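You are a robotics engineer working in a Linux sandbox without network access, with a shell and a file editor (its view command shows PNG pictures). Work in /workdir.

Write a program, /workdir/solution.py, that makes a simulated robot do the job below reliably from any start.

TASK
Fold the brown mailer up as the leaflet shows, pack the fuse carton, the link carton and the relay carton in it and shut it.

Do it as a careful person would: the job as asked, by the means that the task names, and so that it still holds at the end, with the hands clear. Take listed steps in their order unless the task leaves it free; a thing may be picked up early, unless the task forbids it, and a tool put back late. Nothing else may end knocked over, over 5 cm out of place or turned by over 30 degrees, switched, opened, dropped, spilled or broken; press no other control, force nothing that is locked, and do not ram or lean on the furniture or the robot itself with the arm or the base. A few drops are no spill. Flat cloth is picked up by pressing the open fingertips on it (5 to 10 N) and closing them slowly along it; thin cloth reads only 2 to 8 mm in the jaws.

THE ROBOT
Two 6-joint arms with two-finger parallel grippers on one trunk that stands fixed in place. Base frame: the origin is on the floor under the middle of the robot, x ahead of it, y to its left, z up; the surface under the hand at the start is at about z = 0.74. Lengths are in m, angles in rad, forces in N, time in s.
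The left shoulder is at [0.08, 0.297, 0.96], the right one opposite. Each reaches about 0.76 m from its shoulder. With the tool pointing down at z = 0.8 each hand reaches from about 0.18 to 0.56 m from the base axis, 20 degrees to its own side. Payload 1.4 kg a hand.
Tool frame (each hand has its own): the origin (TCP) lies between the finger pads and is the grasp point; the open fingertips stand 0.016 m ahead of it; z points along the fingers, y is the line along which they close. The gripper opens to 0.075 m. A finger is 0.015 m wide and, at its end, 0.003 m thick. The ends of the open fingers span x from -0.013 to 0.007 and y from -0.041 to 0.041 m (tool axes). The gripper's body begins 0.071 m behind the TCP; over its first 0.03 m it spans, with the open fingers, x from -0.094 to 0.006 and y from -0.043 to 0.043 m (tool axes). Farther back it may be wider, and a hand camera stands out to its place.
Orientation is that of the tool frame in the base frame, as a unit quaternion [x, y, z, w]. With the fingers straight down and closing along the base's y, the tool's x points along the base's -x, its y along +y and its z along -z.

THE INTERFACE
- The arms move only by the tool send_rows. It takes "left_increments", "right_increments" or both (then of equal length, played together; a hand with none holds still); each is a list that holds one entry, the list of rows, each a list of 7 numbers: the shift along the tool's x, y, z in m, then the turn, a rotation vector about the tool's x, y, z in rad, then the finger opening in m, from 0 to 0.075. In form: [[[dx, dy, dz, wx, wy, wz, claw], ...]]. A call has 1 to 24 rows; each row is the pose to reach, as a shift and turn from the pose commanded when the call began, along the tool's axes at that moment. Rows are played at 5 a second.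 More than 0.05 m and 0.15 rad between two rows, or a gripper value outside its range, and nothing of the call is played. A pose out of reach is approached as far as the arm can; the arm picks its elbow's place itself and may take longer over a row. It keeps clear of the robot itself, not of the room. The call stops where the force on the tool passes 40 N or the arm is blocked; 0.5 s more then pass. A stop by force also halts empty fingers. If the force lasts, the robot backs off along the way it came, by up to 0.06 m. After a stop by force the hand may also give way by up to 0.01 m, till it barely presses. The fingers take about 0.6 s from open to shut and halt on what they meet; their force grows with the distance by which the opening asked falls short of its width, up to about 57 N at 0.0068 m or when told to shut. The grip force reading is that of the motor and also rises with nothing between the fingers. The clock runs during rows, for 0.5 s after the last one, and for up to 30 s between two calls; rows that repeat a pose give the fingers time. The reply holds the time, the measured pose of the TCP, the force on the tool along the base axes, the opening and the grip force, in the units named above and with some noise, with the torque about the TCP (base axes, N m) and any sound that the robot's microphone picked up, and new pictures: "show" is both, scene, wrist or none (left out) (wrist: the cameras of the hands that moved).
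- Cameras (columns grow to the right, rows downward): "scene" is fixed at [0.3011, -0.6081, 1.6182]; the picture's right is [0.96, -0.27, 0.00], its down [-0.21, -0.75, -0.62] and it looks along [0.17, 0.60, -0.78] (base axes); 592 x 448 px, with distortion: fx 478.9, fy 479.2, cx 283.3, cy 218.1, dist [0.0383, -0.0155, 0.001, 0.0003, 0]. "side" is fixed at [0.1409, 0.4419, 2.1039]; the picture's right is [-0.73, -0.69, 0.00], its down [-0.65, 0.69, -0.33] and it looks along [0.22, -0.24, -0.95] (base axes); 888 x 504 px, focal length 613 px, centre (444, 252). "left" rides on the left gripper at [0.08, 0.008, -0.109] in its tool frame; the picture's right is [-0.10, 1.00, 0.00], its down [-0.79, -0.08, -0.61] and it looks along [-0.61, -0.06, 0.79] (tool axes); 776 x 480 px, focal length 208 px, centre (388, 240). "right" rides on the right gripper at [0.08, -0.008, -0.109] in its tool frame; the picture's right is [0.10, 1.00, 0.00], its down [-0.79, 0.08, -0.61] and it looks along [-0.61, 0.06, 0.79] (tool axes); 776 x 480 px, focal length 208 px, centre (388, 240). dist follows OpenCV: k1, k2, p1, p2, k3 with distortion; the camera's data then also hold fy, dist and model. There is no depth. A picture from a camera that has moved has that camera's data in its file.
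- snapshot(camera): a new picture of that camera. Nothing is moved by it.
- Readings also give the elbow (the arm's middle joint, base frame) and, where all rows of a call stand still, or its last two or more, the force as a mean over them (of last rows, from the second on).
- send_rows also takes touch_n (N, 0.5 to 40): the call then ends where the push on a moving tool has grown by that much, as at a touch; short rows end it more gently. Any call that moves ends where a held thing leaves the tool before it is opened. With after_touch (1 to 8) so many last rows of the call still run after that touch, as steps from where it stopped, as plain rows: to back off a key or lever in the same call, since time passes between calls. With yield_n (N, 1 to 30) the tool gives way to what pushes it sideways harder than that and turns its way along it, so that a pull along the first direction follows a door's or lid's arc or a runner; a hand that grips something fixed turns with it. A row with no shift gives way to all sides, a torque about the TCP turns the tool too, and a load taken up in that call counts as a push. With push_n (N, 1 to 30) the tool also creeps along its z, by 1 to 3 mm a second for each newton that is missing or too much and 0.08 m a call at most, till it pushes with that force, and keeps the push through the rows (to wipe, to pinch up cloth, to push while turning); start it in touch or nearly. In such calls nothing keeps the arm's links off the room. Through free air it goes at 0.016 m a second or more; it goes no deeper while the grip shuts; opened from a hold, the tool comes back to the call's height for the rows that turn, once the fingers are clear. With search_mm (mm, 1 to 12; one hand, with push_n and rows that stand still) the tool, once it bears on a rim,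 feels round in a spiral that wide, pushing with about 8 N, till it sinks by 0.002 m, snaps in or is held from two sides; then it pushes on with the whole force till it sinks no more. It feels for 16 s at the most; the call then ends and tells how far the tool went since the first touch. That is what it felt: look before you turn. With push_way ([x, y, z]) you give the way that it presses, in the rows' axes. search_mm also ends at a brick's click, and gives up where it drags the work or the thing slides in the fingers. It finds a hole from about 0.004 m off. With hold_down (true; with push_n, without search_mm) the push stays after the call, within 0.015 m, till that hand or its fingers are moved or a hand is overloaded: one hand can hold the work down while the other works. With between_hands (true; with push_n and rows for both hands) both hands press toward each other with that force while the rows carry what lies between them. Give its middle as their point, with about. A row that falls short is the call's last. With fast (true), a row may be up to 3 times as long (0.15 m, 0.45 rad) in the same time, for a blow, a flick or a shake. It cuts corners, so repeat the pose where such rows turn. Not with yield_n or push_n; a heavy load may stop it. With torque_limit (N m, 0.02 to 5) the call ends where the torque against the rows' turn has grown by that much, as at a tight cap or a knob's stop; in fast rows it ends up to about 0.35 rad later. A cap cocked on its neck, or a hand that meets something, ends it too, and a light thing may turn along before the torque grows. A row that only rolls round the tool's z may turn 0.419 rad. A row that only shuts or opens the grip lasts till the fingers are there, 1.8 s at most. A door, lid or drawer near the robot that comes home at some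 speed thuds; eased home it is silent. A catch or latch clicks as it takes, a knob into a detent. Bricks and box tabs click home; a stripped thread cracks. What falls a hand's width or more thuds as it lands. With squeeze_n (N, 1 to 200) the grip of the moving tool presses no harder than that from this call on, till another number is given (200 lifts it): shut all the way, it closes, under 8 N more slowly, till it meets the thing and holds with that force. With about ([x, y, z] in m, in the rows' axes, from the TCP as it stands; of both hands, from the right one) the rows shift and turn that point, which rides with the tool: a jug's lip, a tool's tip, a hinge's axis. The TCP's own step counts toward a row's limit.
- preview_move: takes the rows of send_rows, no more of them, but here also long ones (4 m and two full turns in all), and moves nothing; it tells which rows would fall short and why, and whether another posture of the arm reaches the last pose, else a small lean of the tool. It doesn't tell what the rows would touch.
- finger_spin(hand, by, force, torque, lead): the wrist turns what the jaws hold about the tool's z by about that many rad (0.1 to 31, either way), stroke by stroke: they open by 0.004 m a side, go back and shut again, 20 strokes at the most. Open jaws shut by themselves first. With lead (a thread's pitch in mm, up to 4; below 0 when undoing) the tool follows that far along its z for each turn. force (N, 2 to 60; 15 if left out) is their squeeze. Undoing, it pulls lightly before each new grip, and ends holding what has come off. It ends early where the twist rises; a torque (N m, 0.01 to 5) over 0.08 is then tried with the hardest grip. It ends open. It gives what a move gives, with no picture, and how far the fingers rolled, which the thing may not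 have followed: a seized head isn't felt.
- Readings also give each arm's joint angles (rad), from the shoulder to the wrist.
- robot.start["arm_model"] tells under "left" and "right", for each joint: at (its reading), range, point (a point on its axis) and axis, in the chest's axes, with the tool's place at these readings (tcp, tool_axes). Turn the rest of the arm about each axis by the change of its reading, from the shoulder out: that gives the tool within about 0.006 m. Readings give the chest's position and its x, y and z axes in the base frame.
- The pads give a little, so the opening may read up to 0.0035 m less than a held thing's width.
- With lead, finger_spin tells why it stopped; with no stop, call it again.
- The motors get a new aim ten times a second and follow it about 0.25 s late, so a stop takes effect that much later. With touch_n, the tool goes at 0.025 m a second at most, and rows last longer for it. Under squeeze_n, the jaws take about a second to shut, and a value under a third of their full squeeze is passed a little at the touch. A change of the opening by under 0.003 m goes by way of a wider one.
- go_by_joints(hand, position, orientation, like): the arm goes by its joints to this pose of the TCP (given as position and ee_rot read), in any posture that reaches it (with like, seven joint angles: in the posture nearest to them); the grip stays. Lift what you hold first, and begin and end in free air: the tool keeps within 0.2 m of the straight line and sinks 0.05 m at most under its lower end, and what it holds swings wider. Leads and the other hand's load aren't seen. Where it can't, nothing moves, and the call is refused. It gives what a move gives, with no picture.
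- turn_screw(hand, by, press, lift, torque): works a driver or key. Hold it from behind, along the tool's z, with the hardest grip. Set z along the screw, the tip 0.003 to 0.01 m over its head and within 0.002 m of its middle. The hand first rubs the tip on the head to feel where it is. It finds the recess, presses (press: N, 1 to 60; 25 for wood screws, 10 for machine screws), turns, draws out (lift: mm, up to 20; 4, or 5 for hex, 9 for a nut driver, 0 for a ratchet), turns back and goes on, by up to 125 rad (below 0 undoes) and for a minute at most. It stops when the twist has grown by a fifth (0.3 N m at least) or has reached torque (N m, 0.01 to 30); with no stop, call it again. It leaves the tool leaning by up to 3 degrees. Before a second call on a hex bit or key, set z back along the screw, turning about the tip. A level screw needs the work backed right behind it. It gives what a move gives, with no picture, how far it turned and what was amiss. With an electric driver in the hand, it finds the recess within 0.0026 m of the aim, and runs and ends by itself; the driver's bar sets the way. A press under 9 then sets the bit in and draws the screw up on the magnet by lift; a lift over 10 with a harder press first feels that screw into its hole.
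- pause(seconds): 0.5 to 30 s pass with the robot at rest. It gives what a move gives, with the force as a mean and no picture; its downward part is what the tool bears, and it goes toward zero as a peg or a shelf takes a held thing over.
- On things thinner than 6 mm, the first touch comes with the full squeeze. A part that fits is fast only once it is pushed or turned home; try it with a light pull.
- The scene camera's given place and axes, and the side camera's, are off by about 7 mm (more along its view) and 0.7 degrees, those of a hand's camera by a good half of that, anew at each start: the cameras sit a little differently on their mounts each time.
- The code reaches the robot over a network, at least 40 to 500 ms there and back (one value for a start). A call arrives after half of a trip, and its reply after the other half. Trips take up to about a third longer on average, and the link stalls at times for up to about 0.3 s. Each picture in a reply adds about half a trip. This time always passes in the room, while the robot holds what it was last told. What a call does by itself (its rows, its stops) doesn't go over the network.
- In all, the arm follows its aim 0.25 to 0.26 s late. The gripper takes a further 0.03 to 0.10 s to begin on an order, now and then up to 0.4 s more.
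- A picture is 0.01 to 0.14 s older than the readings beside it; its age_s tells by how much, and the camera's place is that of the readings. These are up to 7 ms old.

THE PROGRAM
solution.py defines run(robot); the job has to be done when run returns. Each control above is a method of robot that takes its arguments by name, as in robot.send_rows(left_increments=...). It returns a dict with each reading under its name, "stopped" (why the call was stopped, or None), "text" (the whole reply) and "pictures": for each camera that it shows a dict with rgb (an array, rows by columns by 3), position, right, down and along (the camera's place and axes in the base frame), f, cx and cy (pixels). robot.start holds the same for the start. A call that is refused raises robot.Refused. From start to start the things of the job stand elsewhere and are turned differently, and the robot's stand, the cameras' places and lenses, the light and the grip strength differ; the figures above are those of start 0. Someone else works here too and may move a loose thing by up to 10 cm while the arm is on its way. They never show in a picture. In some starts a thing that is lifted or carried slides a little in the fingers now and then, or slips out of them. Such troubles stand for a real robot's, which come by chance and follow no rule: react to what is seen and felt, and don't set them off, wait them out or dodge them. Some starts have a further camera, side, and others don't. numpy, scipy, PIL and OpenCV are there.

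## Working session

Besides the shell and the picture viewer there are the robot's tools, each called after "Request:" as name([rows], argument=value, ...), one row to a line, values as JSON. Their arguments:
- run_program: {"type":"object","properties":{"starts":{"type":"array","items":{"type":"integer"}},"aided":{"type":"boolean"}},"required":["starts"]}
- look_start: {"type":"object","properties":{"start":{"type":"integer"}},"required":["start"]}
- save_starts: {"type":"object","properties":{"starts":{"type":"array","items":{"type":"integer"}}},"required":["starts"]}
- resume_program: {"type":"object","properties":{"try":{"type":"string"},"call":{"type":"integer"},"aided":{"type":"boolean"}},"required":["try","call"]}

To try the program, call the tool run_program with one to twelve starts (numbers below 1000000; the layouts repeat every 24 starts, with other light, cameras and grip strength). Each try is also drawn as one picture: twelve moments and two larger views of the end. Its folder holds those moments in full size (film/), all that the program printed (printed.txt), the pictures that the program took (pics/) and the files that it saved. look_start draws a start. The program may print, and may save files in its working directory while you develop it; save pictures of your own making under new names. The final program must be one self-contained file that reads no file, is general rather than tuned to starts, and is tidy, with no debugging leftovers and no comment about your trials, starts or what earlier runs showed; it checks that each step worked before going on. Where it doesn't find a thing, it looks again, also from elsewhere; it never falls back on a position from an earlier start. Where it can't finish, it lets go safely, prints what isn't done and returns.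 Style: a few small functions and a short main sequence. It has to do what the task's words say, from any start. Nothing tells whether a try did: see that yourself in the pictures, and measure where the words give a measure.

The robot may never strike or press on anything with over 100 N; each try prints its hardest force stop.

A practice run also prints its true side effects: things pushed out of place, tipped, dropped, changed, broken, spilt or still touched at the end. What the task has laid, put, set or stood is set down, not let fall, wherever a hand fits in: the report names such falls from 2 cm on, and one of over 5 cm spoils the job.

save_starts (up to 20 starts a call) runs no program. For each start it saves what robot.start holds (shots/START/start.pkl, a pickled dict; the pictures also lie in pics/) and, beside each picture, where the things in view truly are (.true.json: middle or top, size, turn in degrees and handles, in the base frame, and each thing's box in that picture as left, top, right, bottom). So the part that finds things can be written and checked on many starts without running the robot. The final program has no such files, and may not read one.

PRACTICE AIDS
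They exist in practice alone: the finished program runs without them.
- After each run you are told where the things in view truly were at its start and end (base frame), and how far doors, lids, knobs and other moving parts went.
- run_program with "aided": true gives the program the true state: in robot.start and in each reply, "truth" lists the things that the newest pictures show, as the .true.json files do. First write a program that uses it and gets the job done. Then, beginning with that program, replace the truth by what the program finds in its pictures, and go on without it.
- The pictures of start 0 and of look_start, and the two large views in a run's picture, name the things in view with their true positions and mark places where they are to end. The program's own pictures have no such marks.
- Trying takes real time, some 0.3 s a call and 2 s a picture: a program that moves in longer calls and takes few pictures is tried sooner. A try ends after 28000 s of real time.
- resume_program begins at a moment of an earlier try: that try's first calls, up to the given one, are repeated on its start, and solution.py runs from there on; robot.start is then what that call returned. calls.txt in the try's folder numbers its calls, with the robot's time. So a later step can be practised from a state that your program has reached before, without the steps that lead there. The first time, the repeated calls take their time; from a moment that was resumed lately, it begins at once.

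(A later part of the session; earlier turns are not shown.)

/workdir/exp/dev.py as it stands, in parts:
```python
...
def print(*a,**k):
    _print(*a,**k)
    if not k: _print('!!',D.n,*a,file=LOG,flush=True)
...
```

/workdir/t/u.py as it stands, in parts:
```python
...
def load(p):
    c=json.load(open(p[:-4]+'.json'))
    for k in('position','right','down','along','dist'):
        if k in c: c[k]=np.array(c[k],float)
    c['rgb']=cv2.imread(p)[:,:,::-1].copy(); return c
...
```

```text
truly, parts that move: brown mailer left inner wall turns from 90 (shut) to 0 (open) degrees: 0 at the start, 0 to 111.1 on the way, 95.6 at the end; brown mailer left wall top turns from 90 (shut) to 0 (open) degrees: 0 at the start, 0 to 91.2 on the way, 83.7 at the end; brown mailer left outer wall turns from 90 (shut) to 0 (open) degrees: -0 at the start, -1.4 to 90.6 on the way, 89.6 at the end; brown mailer left front ear turns from 90 (shut) to 0 (open) degrees: -0 at the start, -4.3 to 153.4 on the way, 89.5 at the end; brown mailer left back ear turns from 90 (shut) to 0 (open) degrees: 0 at the start, -3.2 to 145.1 on the way, 89.5 at the end; brown mailer front wall turns from 90 (shut) to 0 (open) degrees: 0 at the start, 0 to 137.7 on the way, 89.1 at the end; brown mailer right front ear turns from 90 (shut) to 0 (open) degrees: -0 at the start, -4.3 to 152.3 on the way, 89.6 at the end; brown mailer left lid wing turns from 90 (shut) to 0 (open) degrees: 0 at the start, -0.1 to 164.9 on the way, 94.6 at the end
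The mailer is folded, packed and shut.

start 83: the program ran to its end; ended at 1160 s after 558 calls; force stops 1, the hardest at 40 N; side effects: none; picture: runs/075_start83/film.png
truly, at the start (base frame, m): brown mailer middle [0.48, 0.016, 0.741], turned 171.0 degrees; fuse carton middle [0.378, 0.247, 0.754], turned 160.0 degrees; brown mailer inside top [0.48, 0.012, 0.743], turned 171.0 degrees; link carton middle [0.46, -0.346, 0.752], turned -41.0 degrees; relay carton middle [0.433, 0.361, 0.755], turned -155.0 degrees; brown mailer right lid wing middle [0.338, -0.143, 0.741], turned to 0.0 degrees (shut 90.0, open 0.0); brown mailer right back ear middle [0.341, -0.052, 0.741], turned to 0.0 degrees (shut 90.0, open 0.0); brown mailer lid middle [0.452, -0.161, 0.741], turned to -0.0 degrees (shut 90.0, open 0.0); brown mailer right outer wall middle [0.347, 0.038, 0.741], turned to -0.0 degrees (shut 90.0, open 0.0); brown mailer back wall middle [0.466, -0.073, 0.741], turned to -0.0 degrees (shut 90.0, open 0.0); brown mailer right wall top middle [0.313, 0.043, 0.741], turned to -0.0 degrees (shut 90.0, open 0.0); brown mailer right inner wall middle [0.279, 0.049, 0.741], turned to -0.0 degrees (shut 90.0, open 0.0); brown mailer tuck flap middle [0.438, -0.245, 0.741], turned to -0.0 degrees (shut 90.0, open 0.0); brown mailer right front ear middle [0.37, 0.124, 0.741], turned to -0.0 degrees (shut 90.0, open 0.0); brown mailer left lid wing middle [0.565, -0.18, 0.741], turned to 0.0 degrees (shut 90.0, open 0.0); brown mailer left back ear middle [0.591, -0.092, 0.741], turned to 0.0 degrees (shut 90.0, open 0.0)
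truly, at the end (base frame, m): brown mailer middle [0.425, 0.002, 0.741], turned -87.0 degrees; brown mailer inside top [0.429, 0.003, 0.743], turned -87.0 degrees; link carton middle [0.433, -0.045, 0.755], turned 5.0 degrees; relay carton middle [0.429, 0.006, 0.758], turned -177.0 degrees; brown mailer left wall top middle [0.42, 0.102, 0.804], turned to 93.3 degrees (shut 90.0, open 0.0); brown mailer left front ear middle [0.387, 0.101, 0.772], turned to 89.5 degrees (shut 90.0, open 0.0); brown mailer right wall top middle [0.431, -0.098, 0.805], turned to 87.1 degrees (shut 90.0, open 0.0); brown mailer left outer wall middle [0.419, 0.106, 0.773], turned to 89.6 degrees (shut 90.0, open 0.0); brown mailer right front ear middle [0.398, -0.099, 0.772], turned to 89.6 degrees (shut 90.0, open 0.0); brown mailer left inner wall middle [0.42, 0.099, 0.773], turned to 86.0 degrees (shut 90.0, open 0.0); brown mailer right outer wall middle [0.431, -0.101, 0.773], turned to 89.6 degrees (shut 90.0, open 0.0); brown mailer left lid wing middle [0.421, 0.091, 0.779], turned to 99.1 degrees (shut 90.0, open 0.0); brown mailer right inner wall middle [0.43, -0.094, 0.774], turned to 92.3 degrees (shut 90.0, open 0.0); brown mailer left back ear middle [0.452, 0.104, 0.771], turned to 89.5 degrees (shut 90.0, open 0.0); brown mailer right lid wing middle [0.431, -0.086, 0.779], turned to 98.0 degrees (shut 90.0, open 0.0); brown mailer right back ear middle [0.463, -0.096, 0.771], turned to 89.5 degrees (shut 90.0, open 0.0)
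truly, parts that move: brown mailer right lid wing turns from 90 (shut) to 0 (open) degrees: 0 at the start, 0 to 165.2 on the way, 98 at the end; brown mailer right back ear turns from 90 (shut) to 0 (open) degrees: 0 at the start, -2.7 to 146.2 on the way, 89.5 at the end; brown mailer lid turns from 90 (shut) to 0 (open) degrees: -0 at the start, -22.6 to 91.2 on the way, 91.1 at the end; brown mailer right outer wall turns from 90 (shut) to 0 (open) degrees: -0 at the start, -0 to 90.5 on the way, 89.6 at the end; brown mailer back wall turns from 90 (shut) to 0 (open) degrees: -0 at the start, -0.1 to 136.3 on the way, 91.2 at the end; brown mailer right wall top turns from 90 (shut) to 0 (open) degrees: -0 at the start, -0.1 to 91.7 on the way, 87.1 at the end; brown mailer right inner wall turns from 90 (shut) to 0 (open) degrees: -0 at the start, -0.1 to 108.5 on the way, 92.3 at the end; brown mailer tuck flap turns from 90 (shut) to 0 (open) degrees: -0 at the start, -29.8 to 110.8 on the way, 88.5 at the end
The mailer is folded, packed and shut.
```

```bash
cd /workdir; ls runs/075_start72 runs/075_start72/film; ls runs/075_start72/pics | tail -8; cat runs/075_start83/printed.txt; grep -vE '^[0-9]+ [0-9.]+ s (send_rows|pause|snapshot)$' runs/075_start83/calls.txt; python3 -c "
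from PIL import Image; import glob
for f in sorted(glob.glob('runs/075_start72/film/*'))[-3:]+['runs/075_start72/film.png']: print(f,Image.open(f).size)"
```

```text
runs/075_start72:
calls.txt
film
film.png
pics
printed.txt
solution.py

runs/075_start72/film:
00_0s.png
01_80s.png
02_236s.png
03_466s.png
04_625s.png
05_757s.png
06_861s.png
07_912s.png
08_976s.png
09_1052s.png
10_1199s.png
11_1202s.png
594_left.json
594_left.png
617_scene.json
617_scene.png
618_left.json
618_left.png
619_right.json
619_right.png
The mailer is folded, packed and shut.
137 180.9 s go_by_joints
169 290.1 s go_by_joints
323 704.1 s go_by_joints
325 707.7 s go_by_joints
553 1157.8 s go_by_joints
554 1158.6 s go_by_joints
runs/075_start72/film/09_1052s.png (640, 400)
runs/075_start72/film/10_1199s.png (640, 400)
runs/075_start72/film/11_1202s.png (640, 400)
runs/075_start72/film.png (1280, 1000)
```

View /workdir/runs/075_start72/film.png

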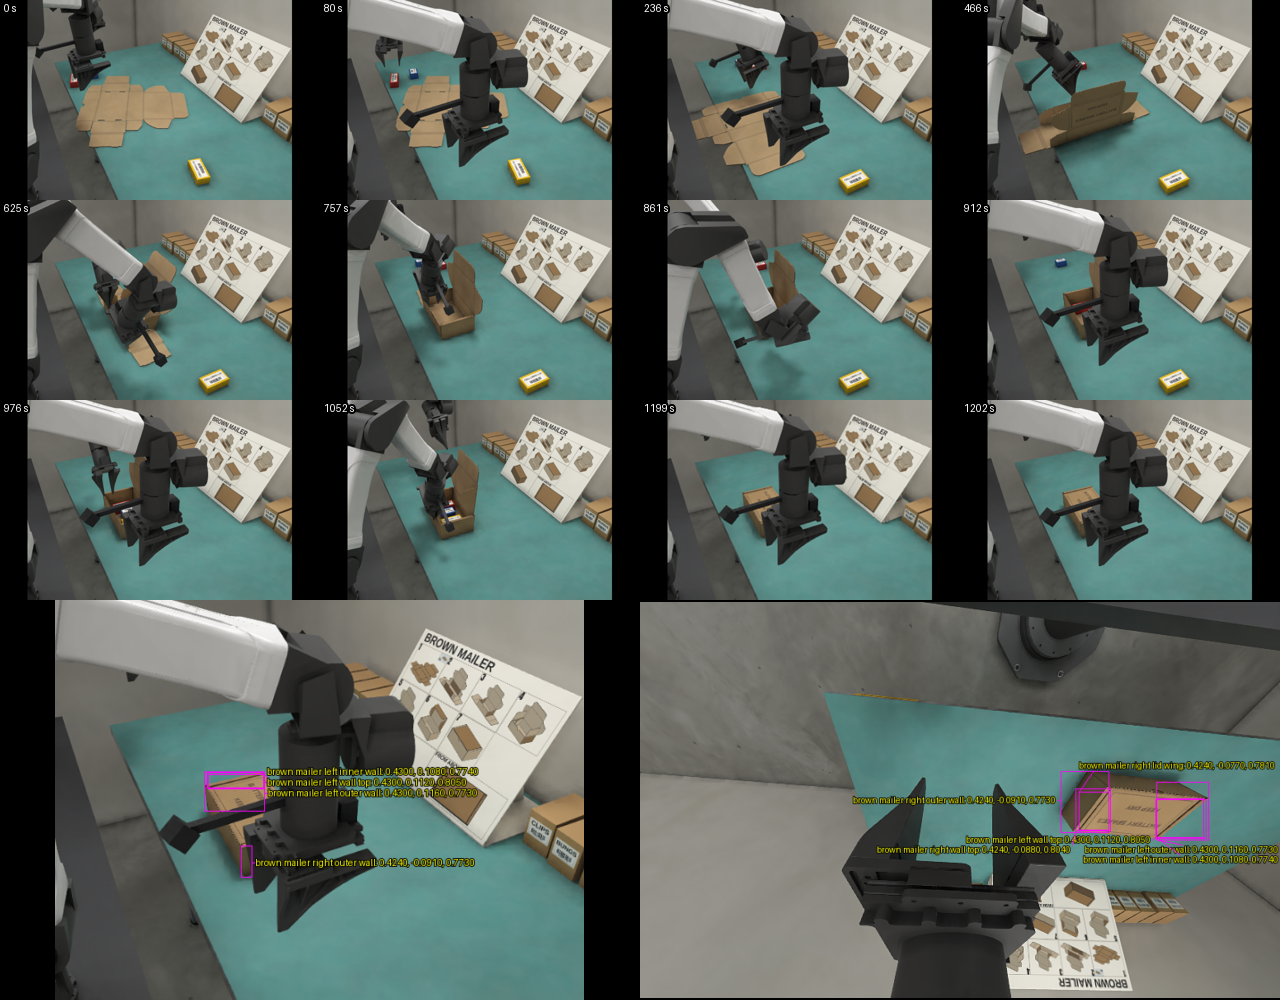

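```bash
cd /workdir && cat > t/ends.py <<'E'
import sys,glob,json,re,numpy as np
from PIL import Image,ImageDraw
run,cam,k=sys.argv[1],sys.argv[2],int(sys.argv[3])
D=sorted(glob.glob(f'runs/{run}_start*'),key=lambda f:int(f.split('start')[1])); W=400
out=Image.new('RGB',(4*W,3*W))
for i,d in enumerate(D):
    f=sorted(glob.glob(f'{d}/pics/*_{cam}.png'),key=lambda f:int(f.split('/')[-1].split('_')[0]))[-k]; j=json.load(open(f[:-3]+'json'))
    p=np.array([.425,0,.78])-j['position']; z=p@j['along']; u,v=j['cx']+j['f']*(p@j['right'])/z,j['cy']+j['f']*(p@j['down'])/z; r=j['f']*.15/z*(1 if cam=='scene' else 1.3)
    im=Image.open(f).convert('RGB').crop([int(x) for x in(u-r,v-r,u+r,v+r)]).resize((W,W),Image.LANCZOS); ImageDraw.Draw(im).text((4,4),d[9:]+' '+f.split('/')[-1],fill='yellow'); out.paste(im,(i%4*W,i//4*W))
out.save('v/ends.jpg',quality=88)
E
cat runs/075_start72/pics/617_scene.json | head -c 600; python3 t/ends.py 075 scene 1
```

```text
{"position": [0.1411, -0.7663, 1.3727], "right": [0.8923, -0.4514, 0.0], "down": [-0.2518, -0.4977, -0.83], "along": [0.3747, 0.7406, -0.5577], "f": 614.6, "cx": 283.3, "cy": 218.1, "fy": 615.1, "dist": [0.0383, -0.0155, 0.001, 0.0003, 0], "model": "radial", "age_s": 0.077}
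```

View /workdir/v/ends.jpg

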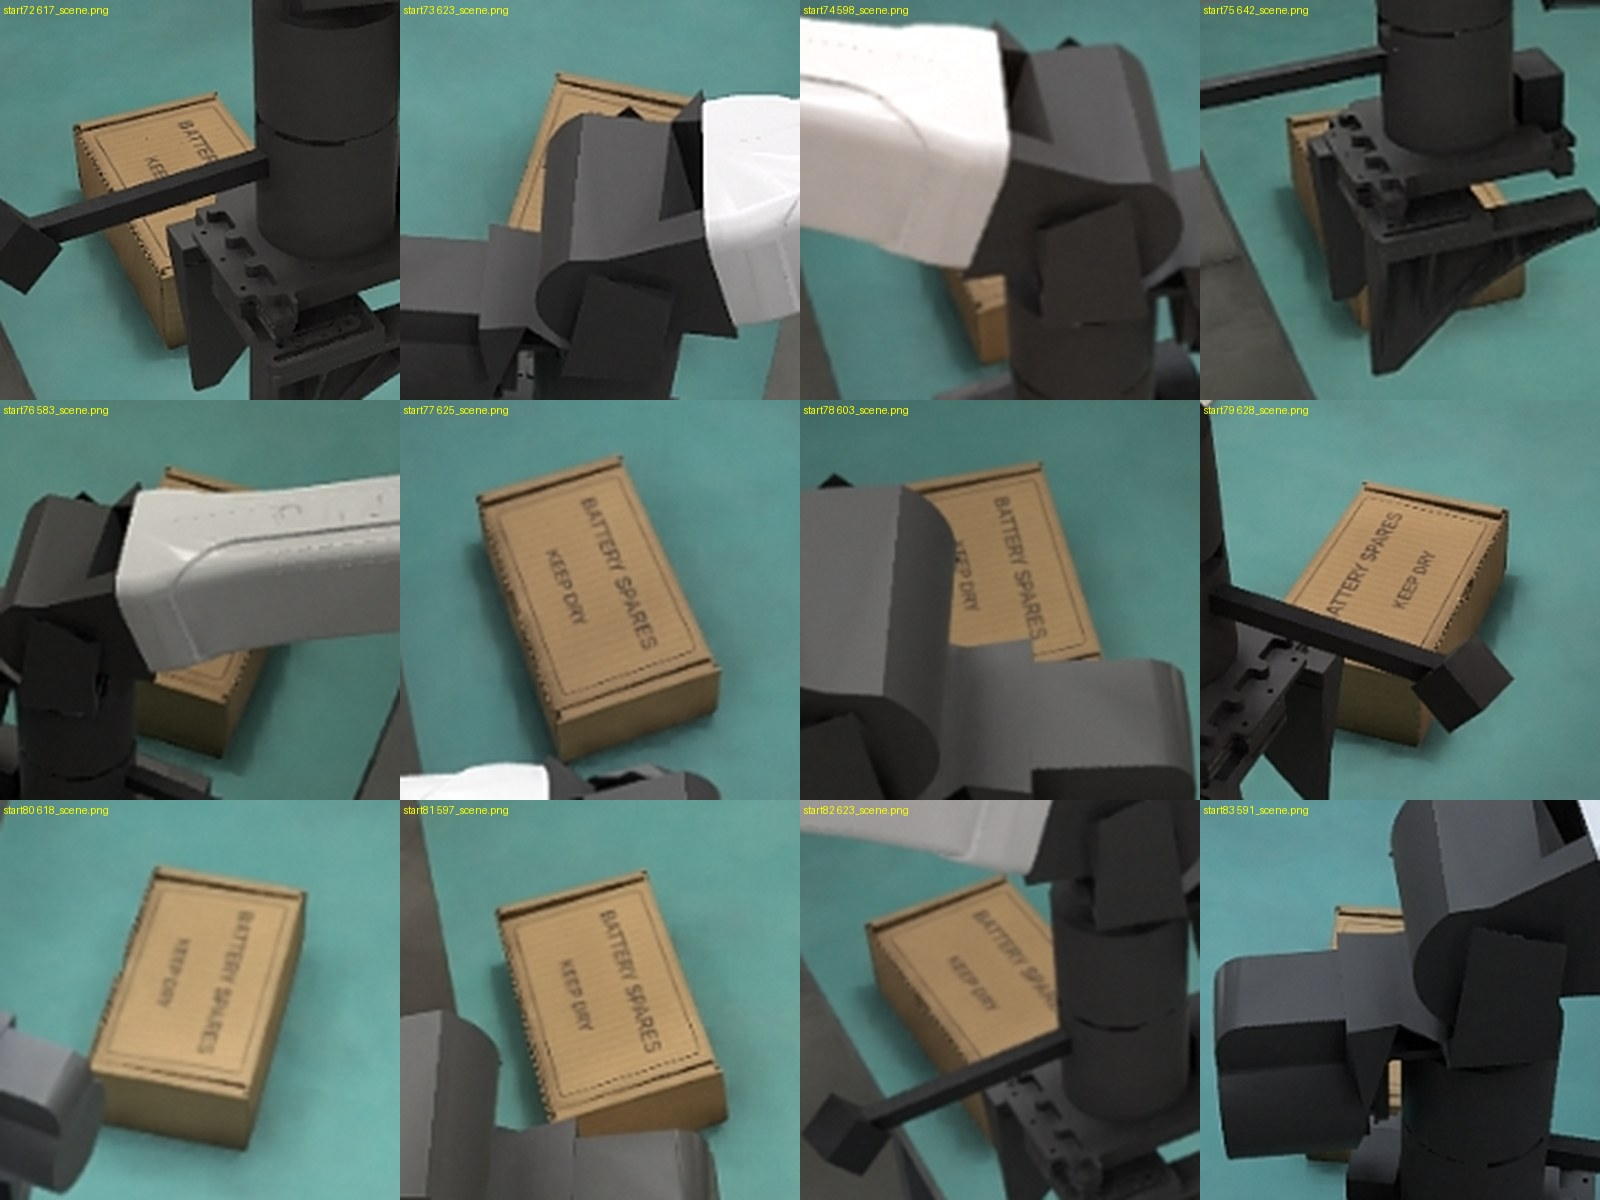

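```bash
cd /workdir && python3 t/ends.py 075 right 1
```

```text
(no output)
```

View /workdir/v/ends.jpg

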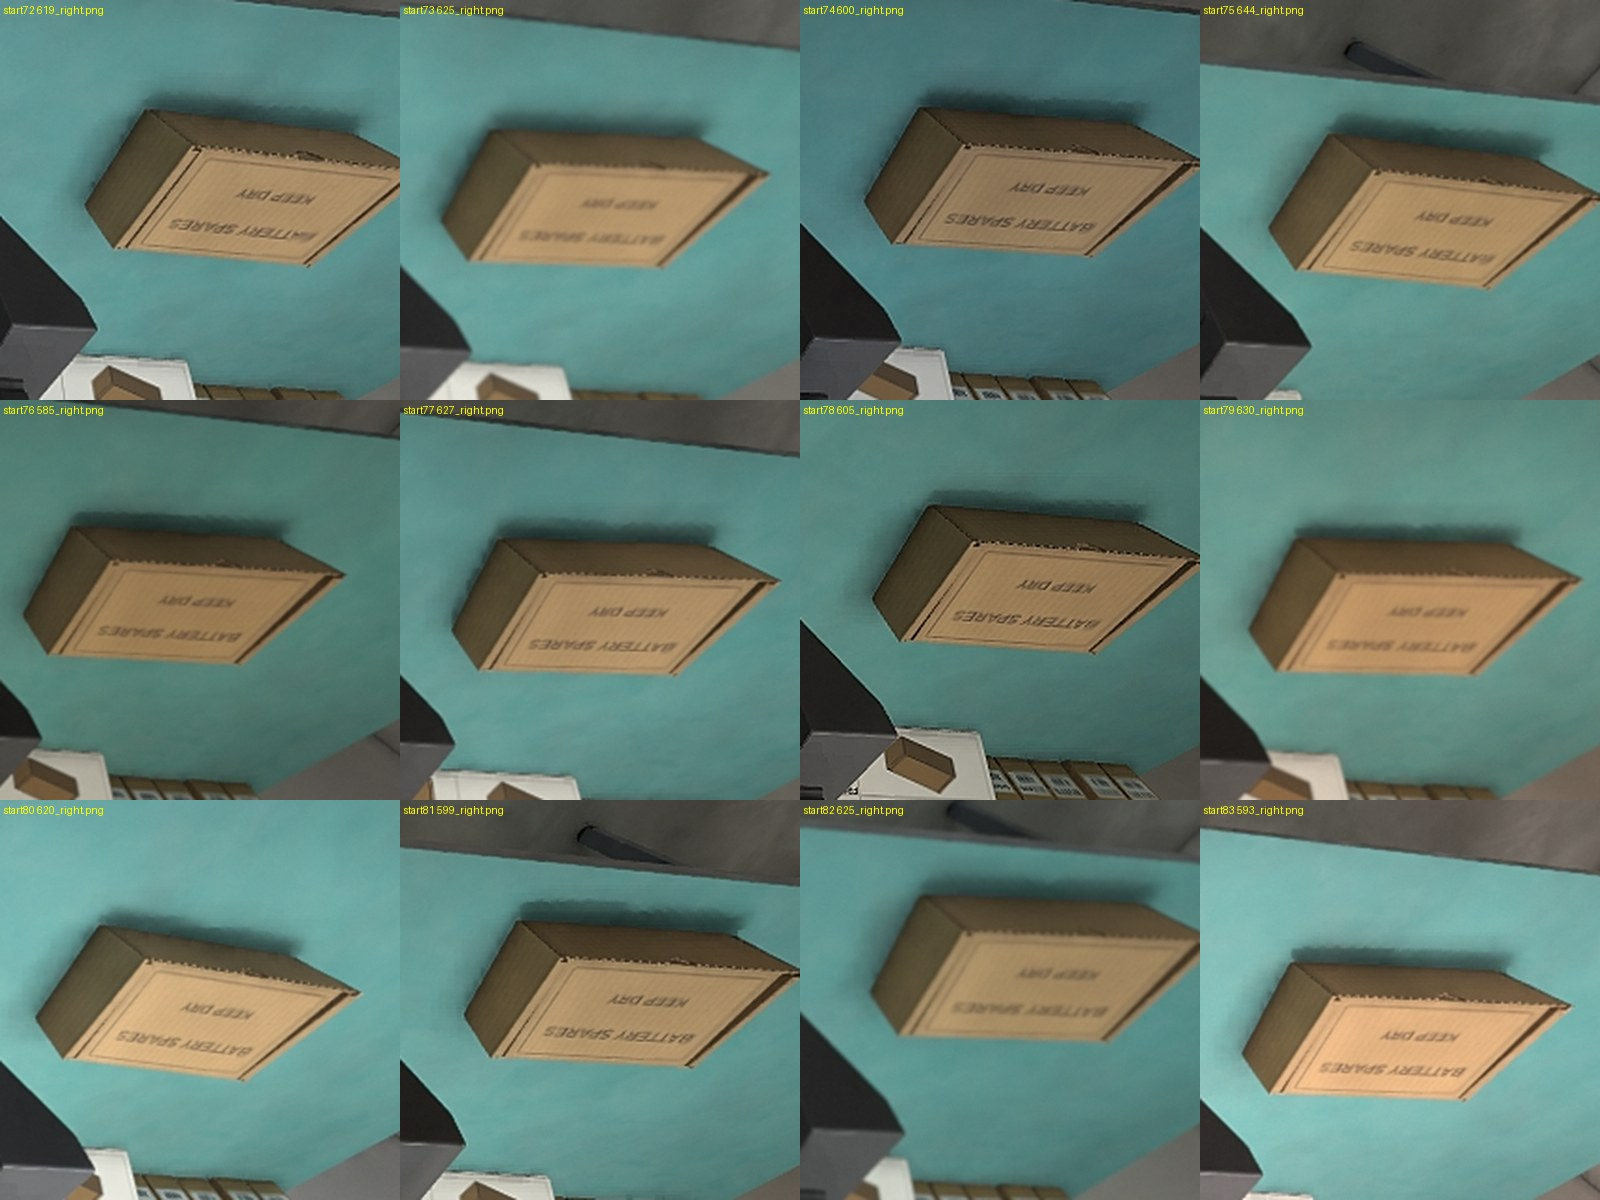

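```bash
cd /workdir && ls runs/075_start73/pics/*.png | sort -t/ -k4 -n | tail -14 | xargs -n1 basename | tr '\n' ' '; python3 t/ends.py 075 left 4
```

```text
559_right.png 565_scene.png 566_left.png 580_scene.png 581_left.png 586_scene.png 587_right.png 592_scene.png 593_left.png 602_scene.png 603_left.png 623_scene.png 624_left.png 625_right.png 
```

View /workdir/v/ends.jpg

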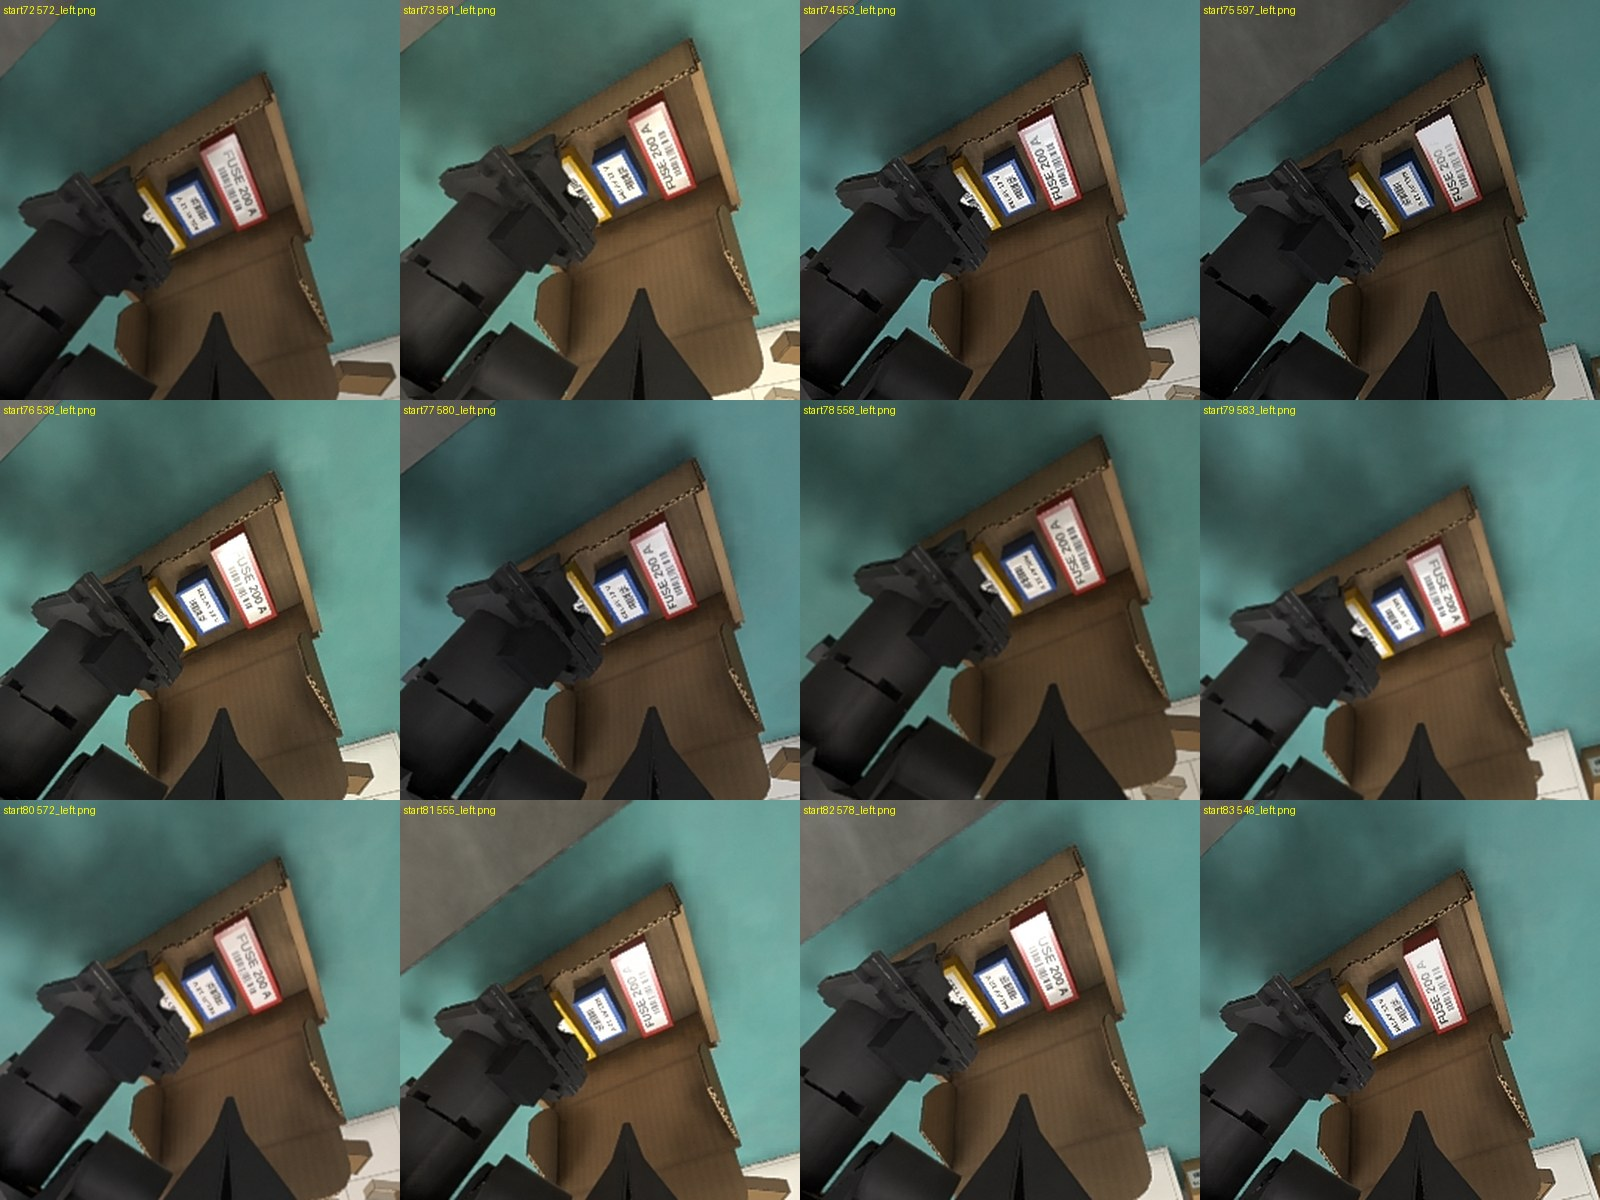

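```bash
cd /workdir && for s in 75 79; do ls runs/075_start$s/pics/*.png | xargs -n1 basename | sort -n | sed -n 20,62p | tr '\n' ' '; echo; echo; done; sed -n 108,175p runs/075_start83/calls.txt | awk '{printf "%s:%s:%s ",$1,$2,substr($4,1,4)}'; echo; ls runs/075_start83/film; for s in 72 73 74 75 76 77 78 79 80 81 82; do echo -n "$s: "; grep go_by runs/075_start$s/calls.txt | awk '{printf "%s(%s) ",$1,$2}'; echo; done
```

```text
054_right.png 059_right.png 063_right.png 066_right.png 070_scene.png 074_scene.png 075_left.png 076_right.png 080_left.png 081_scene.png 094_scene.png 095_left.png 096_right.png 099_right.png 100_scene.png 113_scene.png 114_left.png 115_right.png 118_scene.png 119_left.png 120_right.png 123_right.png 124_scene.png 136_scene.png 137_left.png 138_right.png 141_left.png 142_scene.png 152_scene.png 153_left.png 154_right.png 162_scene.png 163_left.png 164_right.png 172_scene.png 173_left.png 174_right.png 181_scene.png 182_left.png 183_right.png 191_scene.png 192_left.png 193_right.png 

054_right.png 058_right.png 062_right.png 065_right.png 069_scene.png 073_scene.png 074_left.png 075_right.png 078_left.png 079_scene.png 092_scene.png 093_left.png 094_right.png 097_scene.png 098_left.png 099_right.png 102_left.png 103_scene.png 115_scene.png 116_left.png 117_right.png 120_right.png 121_scene.png 133_scene.png 134_left.png 135_right.png 138_left.png 139_scene.png 143_left.png 145_scene.png 155_scene.png 156_left.png 157_right.png 165_scene.png 166_left.png 167_right.png 175_scene.png 176_left.png 177_right.png 185_scene.png 186_left.png 187_right.png 194_scene.png 

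108:139.0:snap 109:139.2:snap 110:142.9:send 111:144.3:send 112:149.8:send 113:150.9:send 114:152.9:send 115:154.1:paus 116:154.2:snap 117:154.4:snap 118:154.6:snap 119:158.1:send 120:160.6:send 121:161.7:paus 122:161.8:snap 123:162.0:snap 124:163.4:send 125:165.0:send 126:166.7:send 127:167.7:send 128:168.9:send 129:169.9:send 130:173.6:send 131:175.1:send 132:177.2:send 133:178.3:paus 134:178.4:snap 135:178.6:snap 136:180.1:send 137:180.9:go_b 138:182.0:paus 139:182.2:snap 140:182.3:snap 141:183.7:send 142:185.4:send 143:187.0:send 144:188.0:send 145:189.3:send 146:190.6:send 147:194.2:send 148:196.0:send 149:197.4:send 150:199.2:send 151:200.4:paus 152:200.5:snap 153:200.8:snap 154:203.4:send 155:206.2:send 156:208.1:send 157:212.1:send 158:242.7:paus 159:273.3:paus 160:275.8:send 161:278.8:send 162:281.3:send 163:282.9:send 164:284.0:paus 165:284.1:snap 166:284.3:snap 167:287.7:send 168:289.3:send 169:290.1:go_b 170:291.2:paus 171:291.3:snap 172:291.5:snap 173:293.0:send 174:294.6:send 175:296.2:send 
00_0s.png
01_82s.png
02_212s.png
03_464s.png
04_569s.png
05_709s.png
06_830s.png
07_866s.png
08_900s.png
09_988s.png
10_1076s.png
11_1160s.png
72: 387(836.8) 394(847.8) 577(1199.7) 578(1200.5) 
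73: 352(760.9) 354(764.4) 393(850.7) 400(861.7) 
74: 317(784.8) 319(788.9) 367(904.9) 374(918.0) 557(1317.5) 558(1318.5) 
75: 371(871.3) 373(875.4) 409(964.3) 416(977.2) 599(1376.2) 600(1377.2) 
76: 314(723.6) 316(727.5) 352(809.9) 359(821.8) 542(1188.6) 543(1189.5) 
77: 347(789.7) 349(793.5) 389(887.6) 396(900.0) 583(1279.2) 584(1280.2) 
78: 329(782.9) 331(787.0) 372(883.3) 379(895.9) 562(1285.8) 563(1286.9) 
79: 587(1238.3) 588(1239.2) 
80: 347(739.6) 349(743.2) 385(823.8) 392(835.0) 576(1189.1) 577(1190.0) 
81: 313(681.4) 315(685.0) 371(813.1) 378(824.2) 
82: 349(754.0) 351(757.6) 387(837.7) 394(849.0) 582(1208.0) 583(1208.8) 
```

```bash
cd /workdir && python3 - <<'E'
from PIL import Image,ImageDraw
L=[(75,'096_right'),(75,'099_right'),(75,'115_right'),(79,'074_left'),(79,'078_left'),(79,'093_left')]
o=Image.new('RGB',(3*582,720))
for i,(s,n) in enumerate(L):
    im=Image.open(f'runs/075_start{s}/pics/{n}.png').convert('RGB').resize((582,360)); ImageDraw.Draw(im).text((4,4),f'{s} {n}',fill='yellow'); o.paste(im,(i%3*582,i//3*360))
o.save('v/miss.jpg',quality=88)
E
cmp solution.py runs/075_start83/solution.py && echo same; grep -nE 'truth|open\(|pickle|note\(|trace\(|print\(' solution.py; grep -n '#' solution.py
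```

```text
same
1361:            print(f"{work.__name__}: {trouble}")
1405:            print(f"Stopped, as {trouble}. Not done: {', '.join(list(stages)[done:])}.")
1407:    print("The mailer is folded, packed and shut.")
20:# ---- Poses and kinematics ----
24:WRIST = np.array([-44, 0, -166])  # in the tool's axes
118:# ---- The blank ----
120:# As it lies flat, from the middle of its floor: x to the right, y toward the lid, z up from the table.
168:# ---- Pictures ----
301:# ---- The arms ----
304:SAG = np.array([0, 1, 3.2, 3.1, 13, 7.5]) * 1e-5  # rad for each mm of lever
305:STIFFNESS = np.array([260, 320, 270, 24, 16, 10])  # N m for each rad
308:# A pose of the tool, the finger opening there, and the force and torque with which the hand is to push.
492:# ---- Finding the mailer and the cartons ----
591:# colour: hue, its spread and least saturation. place: where the carton goes on the mailer's floor.
638:# ---- Folding ----
733:    mailer.pose = lying(400, 0, -90)  # only to lay the postures out before the robot; the blank is found below
1105:# ---- Packing ----
1107:SHELF = [(530, 385), (470, 462), (440, 395), (420, 535)]  # places to either side of the room that folding needs
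1216:# ---- Shutting ----
1337:# ---- The job ----
```

View /workdir/v/miss.jpg

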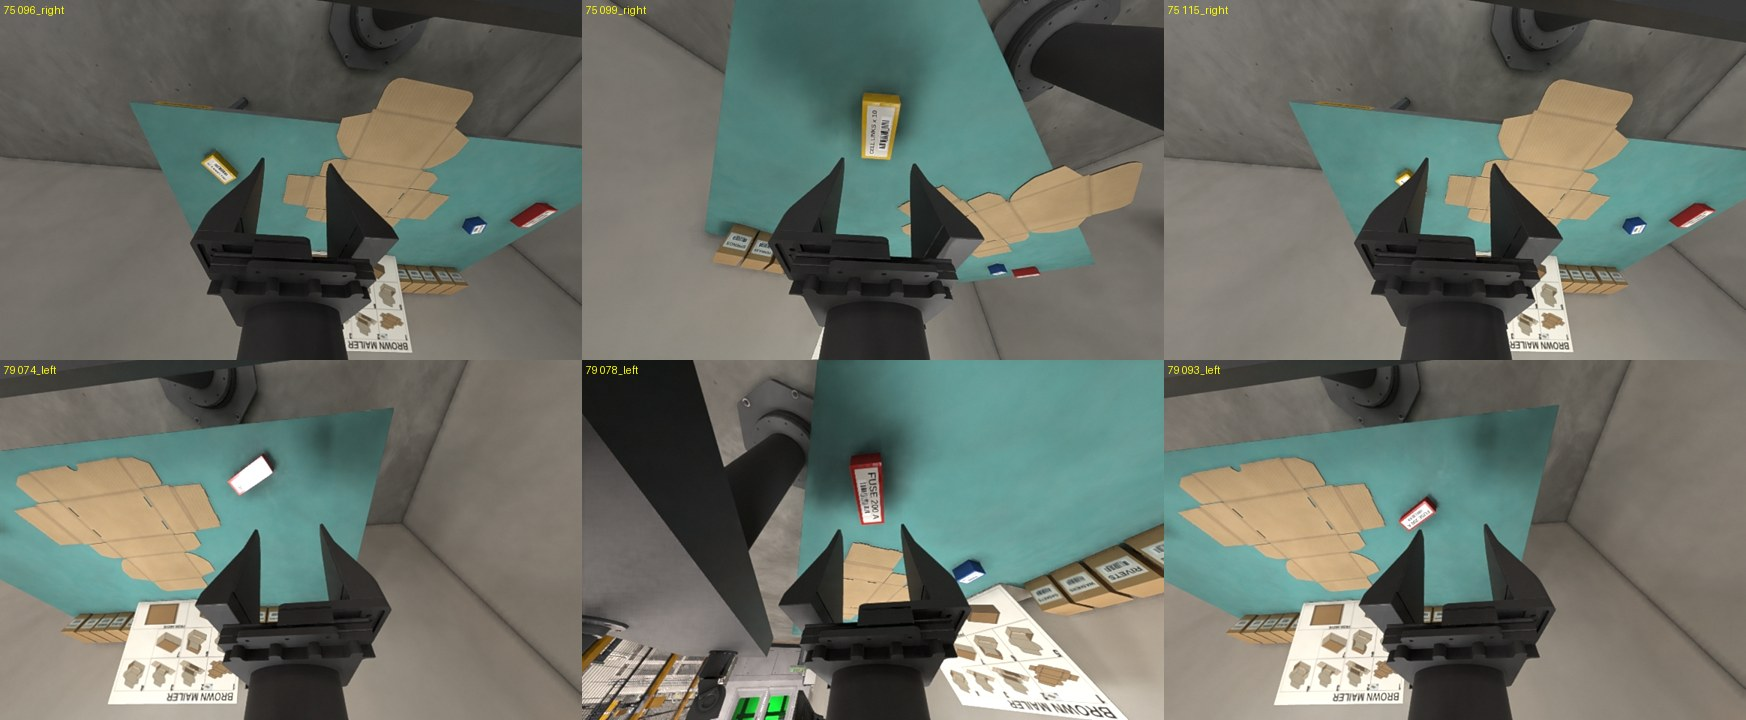

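```bash
cd /workdir; cmp solution.py exp/solution_075.py
```

```text
(no output)
```

Request:
run_program(starts=[84,85,86,87,88,89,90,91,92,93,94,95])

```text
start 84: the program ran to its end; ended at 1244 s after 573 calls; force stops 0; side effects: none; picture: runs/076_start84/film.png
truly, at the start (base frame, m): brown mailer middle [0.436, 0.108, 0.741], turned -101.0 degrees; fuse carton middle [0.345, 0.354, 0.754], turned 87.0 degrees; brown mailer inside top [0.44, 0.107, 0.743], turned -101.0 degrees; link carton middle [0.379, -0.37, 0.752], turned 142.0 degrees; relay carton middle [0.463, 0.406, 0.755], turned 71.0 degrees; brown mailer right front ear middle [0.325, 0.001, 0.741], turned to -0.0 degrees (shut 90.0, open 0.0); brown mailer right wall top middle [0.405, -0.059, 0.741], turned to 0.0 degrees (shut 90.0, open 0.0); brown mailer right inner wall middle [0.398, -0.092, 0.741], turned to 0.0 degrees (shut 90.0, open 0.0); brown mailer right outer wall middle [0.411, -0.024, 0.741], turned to -0.0 degrees (shut 90.0, open 0.0); brown mailer left front ear middle [0.372, 0.249, 0.741], turned to -0.0 degrees (shut 90.0, open 0.0); brown mailer front wall middle [0.347, 0.125, 0.741], turned to 0.0 degrees (shut 90.0, open 0.0); brown mailer left outer wall middle [0.461, 0.241, 0.741], turned to -0.0 degrees (shut 90.0, open 0.0); brown mailer right back ear middle [0.5, -0.032, 0.741], turned to 0.0 degrees (shut 90.0, open 0.0); brown mailer left wall top middle [0.467, 0.275, 0.741], turned to 0.0 degrees (shut 90.0, open 0.0); brown mailer left inner wall middle [0.474, 0.309, 0.741], turned to 0.0 degrees (shut 90.0, open 0.0); brown mailer back wall middle [0.525, 0.092, 0.741], turned to -0.0 degrees (shut 90.0, open 0.0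)
truly, at the end (base frame, m): brown mailer middle [0.427, 0.001, 0.741], turned -89.0 degrees; fuse carton middle [0.429, 0.05, 0.757], turned 1.0 degrees; link carton middle [0.428, -0.046, 0.755], turned -178.0 degrees; brown mailer left wall top middle [0.425, 0.101, 0.804], turned to 94.0 degrees (shut 90.0, open 0.0); brown mailer right wall top middle [0.429, -0.099, 0.804], turned to 92.3 degrees (shut 90.0, open 0.0); brown mailer left front ear middle [0.392, 0.101, 0.772], turned to 89.5 degrees (shut 90.0, open 0.0); brown mailer right front ear middle [0.396, -0.099, 0.772], turned to 89.7 degrees (shut 90.0, open 0.0); brown mailer left outer wall middle [0.425, 0.105, 0.773], turned to 89.6 degrees (shut 90.0, open 0.0); brown mailer right outer wall middle [0.429, -0.102, 0.773], turned to 89.6 degrees (shut 90.0, open 0.0); brown mailer left inner wall middle [0.426, 0.098, 0.773], turned to 85.4 degrees (shut 90.0, open 0.0); brown mailer left lid wing middle [0.426, 0.09, 0.779], turned to 98.1 degrees (shut 90.0, open 0.0); brown mailer right inner wall middle [0.429, -0.095, 0.773], turned to 87.0 degrees (shut 90.0, open 0.0); brown mailer right lid wing middle [0.429, -0.088, 0.779], turned to 97.6 degrees (shut 90.0, open 0.0); brown mailer left back ear middle [0.458, 0.102, 0.771], turned to 89.5 degrees (shut 90.0, open 0.0); brown mailer right back ear middle [0.461, -0.098, 0.771], turned to 89.5 degrees (shut 90.0, open 0.0); brown mailer front wall middle [0.368, 0.0, 0.773], turned to 89.1 degrees (shut 90.0, open 0.0)
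truly, parts that move: brown mailer right front ear turns from 90 (shut) to 0 (open) degrees: -0 at the start, -6.3 to 152.9 on the way, 89.7 at the end; brown mailer right wall top turns from 90 (shut) to 0 (open) degrees: 0 at the start, -0.1 to 92.6 on the way, 92.3 at the end; brown mailer right inner wall turns from 90 (shut) to 0 (open) degrees: 0 at the start, -0.1 to 104.4 on the way, 87 at the end; brown mailer right outer wall turns from 90 (shut) to 0 (open) degrees: -0 at the start, -0.2 to 90.5 on the way, 89.6 at the end; brown mailer left front ear turns from 90 (shut) to 0 (open) degrees: -0 at the start, -6.3 to 153.1 on the way, 89.5 at the end; brown mailer front wall turns from 90 (shut) to 0 (open) degrees: 0 at the start, 0 to 138.9 on the way, 89.1 at the end; brown mailer left outer wall turns from 90 (shut) to 0 (open) degrees: -0 at the start, -0 to 90.4 on the way, 89.6 at the end; brown mailer right back ear turns from 90 (shut) to 0 (open) degrees: 0 at the start, -3 to 143.9 on the way, 89.5 at the end
The mailer is folded, packed and shut.

start 85: the program ran to its end; ended at 1381 s after 586 calls; force stops 0; side effects: none; picture: runs/076_start85/film.png
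truly, at the start (base frame, m): brown mailer middle [0.398, 0.113, 0.741], turned -85.0 degrees; fuse carton middle [0.595, 0.364, 0.754], turned -16.0 degrees; brown mailer inside top [0.402, 0.114, 0.743], turned -85.0 degrees; link carton middle [0.633, -0.24, 0.752], turned 17.0 degrees; relay carton middle [0.402, 0.469, 0.755], turned 174.0 degrees; brown mailer left front ear middle [0.298, 0.231, 0.741], turned to -0.0 degrees (shut 90.0, open 0.0); brown mailer right front ear middle [0.321, -0.02, 0.741], turned to -0.0 degrees (shut 90.0, open 0.0); brown mailer left outer wall middle [0.387, 0.248, 0.741], turned to -0.0 degrees (shut 90.0, open 0.0); brown mailer left wall top middle [0.384, 0.282, 0.741], turned to 0.0 degrees (shut 90.0, open 0.0); brown mailer left inner wall middle [0.381, 0.317, 0.741], turned to 0.0 degrees (shut 90.0, open 0.0); brown mailer front wall middle [0.308, 0.105, 0.741], turned to 0.0 degrees (shut 90.0, open 0.0); brown mailer right outer wall middle [0.41, -0.021, 0.741], turned to -0.0 degrees (shut 90.0, open 0.0); brown mailer right wall top middle [0.413, -0.056, 0.741], turned to 0.0 degrees (shut 90.0, open 0.0); brown mailer right inner wall middle [0.416, -0.09, 0.741], turned to 0.0 degrees (shut 90.0, open 0.0); brown mailer left back ear middle [0.476, 0.247, 0.741], turned to 0.0 degrees (shut 90.0, open 0.0); brown mailer back wall middle [0.489, 0.121, 0.741], turned to -0.0 degrees (shut 90.0, open 0.0)
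truly, at the end (base frame, m): brown mailer middle [0.417, 0.004, 0.741], turned -86.0 degrees; fuse carton middle [0.415, 0.056, 0.757], turned 5.0 degrees; link carton middle [0.425, -0.042, 0.755], turned 6.0 degrees; relay carton middle [0.42, 0.008, 0.758], turned -175.0 degrees; brown mailer left wall top middle [0.409, 0.104, 0.804], turned to 91.5 degrees (shut 90.0, open 0.0); brown mailer left front ear middle [0.376, 0.101, 0.772], turned to 89.5 degrees (shut 90.0, open 0.0); brown mailer right wall top middle [0.425, -0.096, 0.804], turned to 92.9 degrees (shut 90.0, open 0.0); brown mailer left outer wall middle [0.409, 0.107, 0.773], turned to 89.6 degrees (shut 90.0, open 0.0); brown mailer right front ear middle [0.391, -0.098, 0.772], turned to 89.5 degrees (shut 90.0, open 0.0); brown mailer left inner wall middle [0.409, 0.1, 0.773], turned to 87.8 degrees (shut 90.0, open 0.0); brown mailer left lid wing middle [0.41, 0.093, 0.779], turned to 97.5 degrees (shut 90.0, open 0.0); brown mailer right outer wall middle [0.425, -0.099, 0.773], turned to 89.6 degrees (shut 90.0, open 0.0); brown mailer left back ear middle [0.441, 0.107, 0.771], turned to 89.5 degrees (shut 90.0, open 0.0); brown mailer right inner wall middle [0.424, -0.092, 0.773], turned to 86.4 degrees (shut 90.0, open 0.0); brown mailer right lid wing middle [0.424, -0.085, 0.779], turned to 96.4 degrees (shut 90.0, open 0.0); brown mailer right back ear middle [0.457, -0.093, 0.771], turned to 89.5 degrees (shut 90.0, open 0.0)
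truly, parts that move: brown mailer left front ear turns from 90 (shut) to 0 (open) degrees: -0 at the start, -4.9 to 152.1 on the way, 89.5 at the end; brown mailer right front ear turns from 90 (shut) to 0 (open) degrees: -0 at the start, -4.9 to 153.1 on the way, 89.5 at the end; brown mailer left outer wall turns from 90 (shut) to 0 (open) degrees: -0 at the start, -0.3 to 90.4 on the way, 89.6 at the end; brown mailer left wall top turns from 90 (shut) to 0 (open) degrees: 0 at the start, -0.1 to 93.2 on the way, 91.5 at the end; brown mailer left inner wall turns from 90 (shut) to 0 (open) degrees: 0 at the start, -0.1 to 110.2 on the way, 87.8 at the end; brown mailer front wall turns from 90 (shut) to 0 (open) degrees: 0 at the start, 0 to 138.1 on the way, 89.1 at the end; brown mailer right outer wall turns from 90 (shut) to 0 (open) degrees: -0 at the start, -0 to 90.5 on the way, 89.6 at the end; brown mailer right wall top turns from 90 (shut) to 0 (open) degrees: 0 at the start, -0.1 to 98.9 on the way, 92.9 at the end
The mailer is folded, packed and shut.

start 86: the program ran to its end; ended at 1199 s after 593 calls; force stops 0; side effects: none; picture: runs/076_start86/film.png
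truly, at the start (base frame, m): brown mailer middle [0.501, 0.076, 0.741], turned -140.0 degrees; fuse carton middle [0.525, 0.351, 0.754], turned 120.0 degrees; brown mailer inside top [0.504, 0.073, 0.743], turned -140.0 degrees; link carton middle [0.508, -0.279, 0.752], turned 6.0 degrees; relay carton middle [0.385, 0.35, 0.755], turned 154.0 degrees; brown mailer right inner wall middle [0.344, -0.055, 0.741], turned to 0.0 degrees (shut 90.0, open 0.0); brown mailer right wall top middle [0.371, -0.033, 0.741], turned to -0.0 degrees (shut 90.0, open 0.0); brown mailer right outer wall middle [0.397, -0.011, 0.741], turned to -0.0 degrees (shut 90.0, open 0.0); brown mailer right front ear middle [0.347, 0.064, 0.741], turned to -0.0 degrees (shut 90.0, open 0.0); brown mailer right back ear middle [0.461, -0.074, 0.741], turned to 0.0 degrees (shut 90.0, open 0.0); brown mailer front wall middle [0.444, 0.145, 0.741], turned to 0.0 degrees (shut 90.0, open 0.0); brown mailer left front ear middle [0.542, 0.225, 0.741], turned to -0.0 degrees (shut 90.0, open 0.0); brown mailer right lid wing middle [0.528, -0.137, 0.741], turned to 0.0 degrees (shut 90.0, open 0.0); brown mailer back wall middle [0.559, 0.006, 0.741], turned to -0.0 degrees (shut 90.0, open 0.0); brown mailer left outer wall middle [0.605, 0.162, 0.741], turned to -0.0 degrees (shut 90.0, open 0.0); brown mailer left wall top middle [0.632, 0.184, 0.741], turned to 0.0 degrees (shut 90.0, open 0.0)
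truly, at the end (base frame, m): brown mailer middle [0.418, 0.004, 0.741], turned -90.0 degrees; fuse carton middle [0.423, 0.056, 0.757], turned 179.0 degrees; link carton middle [0.419, -0.042, 0.755], turned 1.0 degrees; relay carton middle [0.421, 0.008, 0.758], turned 180.0 degrees; brown mailer left wall top middle [0.418, 0.104, 0.804], turned to 92.0 degrees (shut 90.0, open 0.0); brown mailer left front ear middle [0.384, 0.104, 0.772], turned to 89.5 degrees (shut 90.0, open 0.0); brown mailer right wall top middle [0.418, -0.096, 0.804], turned to 92.6 degrees (shut 90.0, open 0.0); brown mailer left outer wall middle [0.418, 0.108, 0.773], turned to 89.6 degrees (shut 90.0, open 0.0); brown mailer right front ear middle [0.384, -0.096, 0.772], turned to 89.8 degrees (shut 90.0, open 0.0); brown mailer left inner wall middle [0.418, 0.101, 0.773], turned to 87.4 degrees (shut 90.0, open 0.0); brown mailer left lid wing middle [0.418, 0.093, 0.779], turned to 99.0 degrees (shut 90.0, open 0.0); brown mailer right outer wall middle [0.418, -0.099, 0.773], turned to 89.6 degrees (shut 90.0, open 0.0); brown mailer right inner wall middle [0.418, -0.092, 0.773], turned to 86.7 degrees (shut 90.0, open 0.0); brown mailer left back ear middle [0.45, 0.104, 0.771], turned to 89.5 degrees (shut 90.0, open 0.0); brown mailer right lid wing middle [0.418, -0.084, 0.779], turned to 99.6 degrees (shut 90.0, open 0.0); brown mailer right back ear middle [0.45, -0.096, 0.771], turned to 89.5 degrees (shut 90.0, open 0.0)
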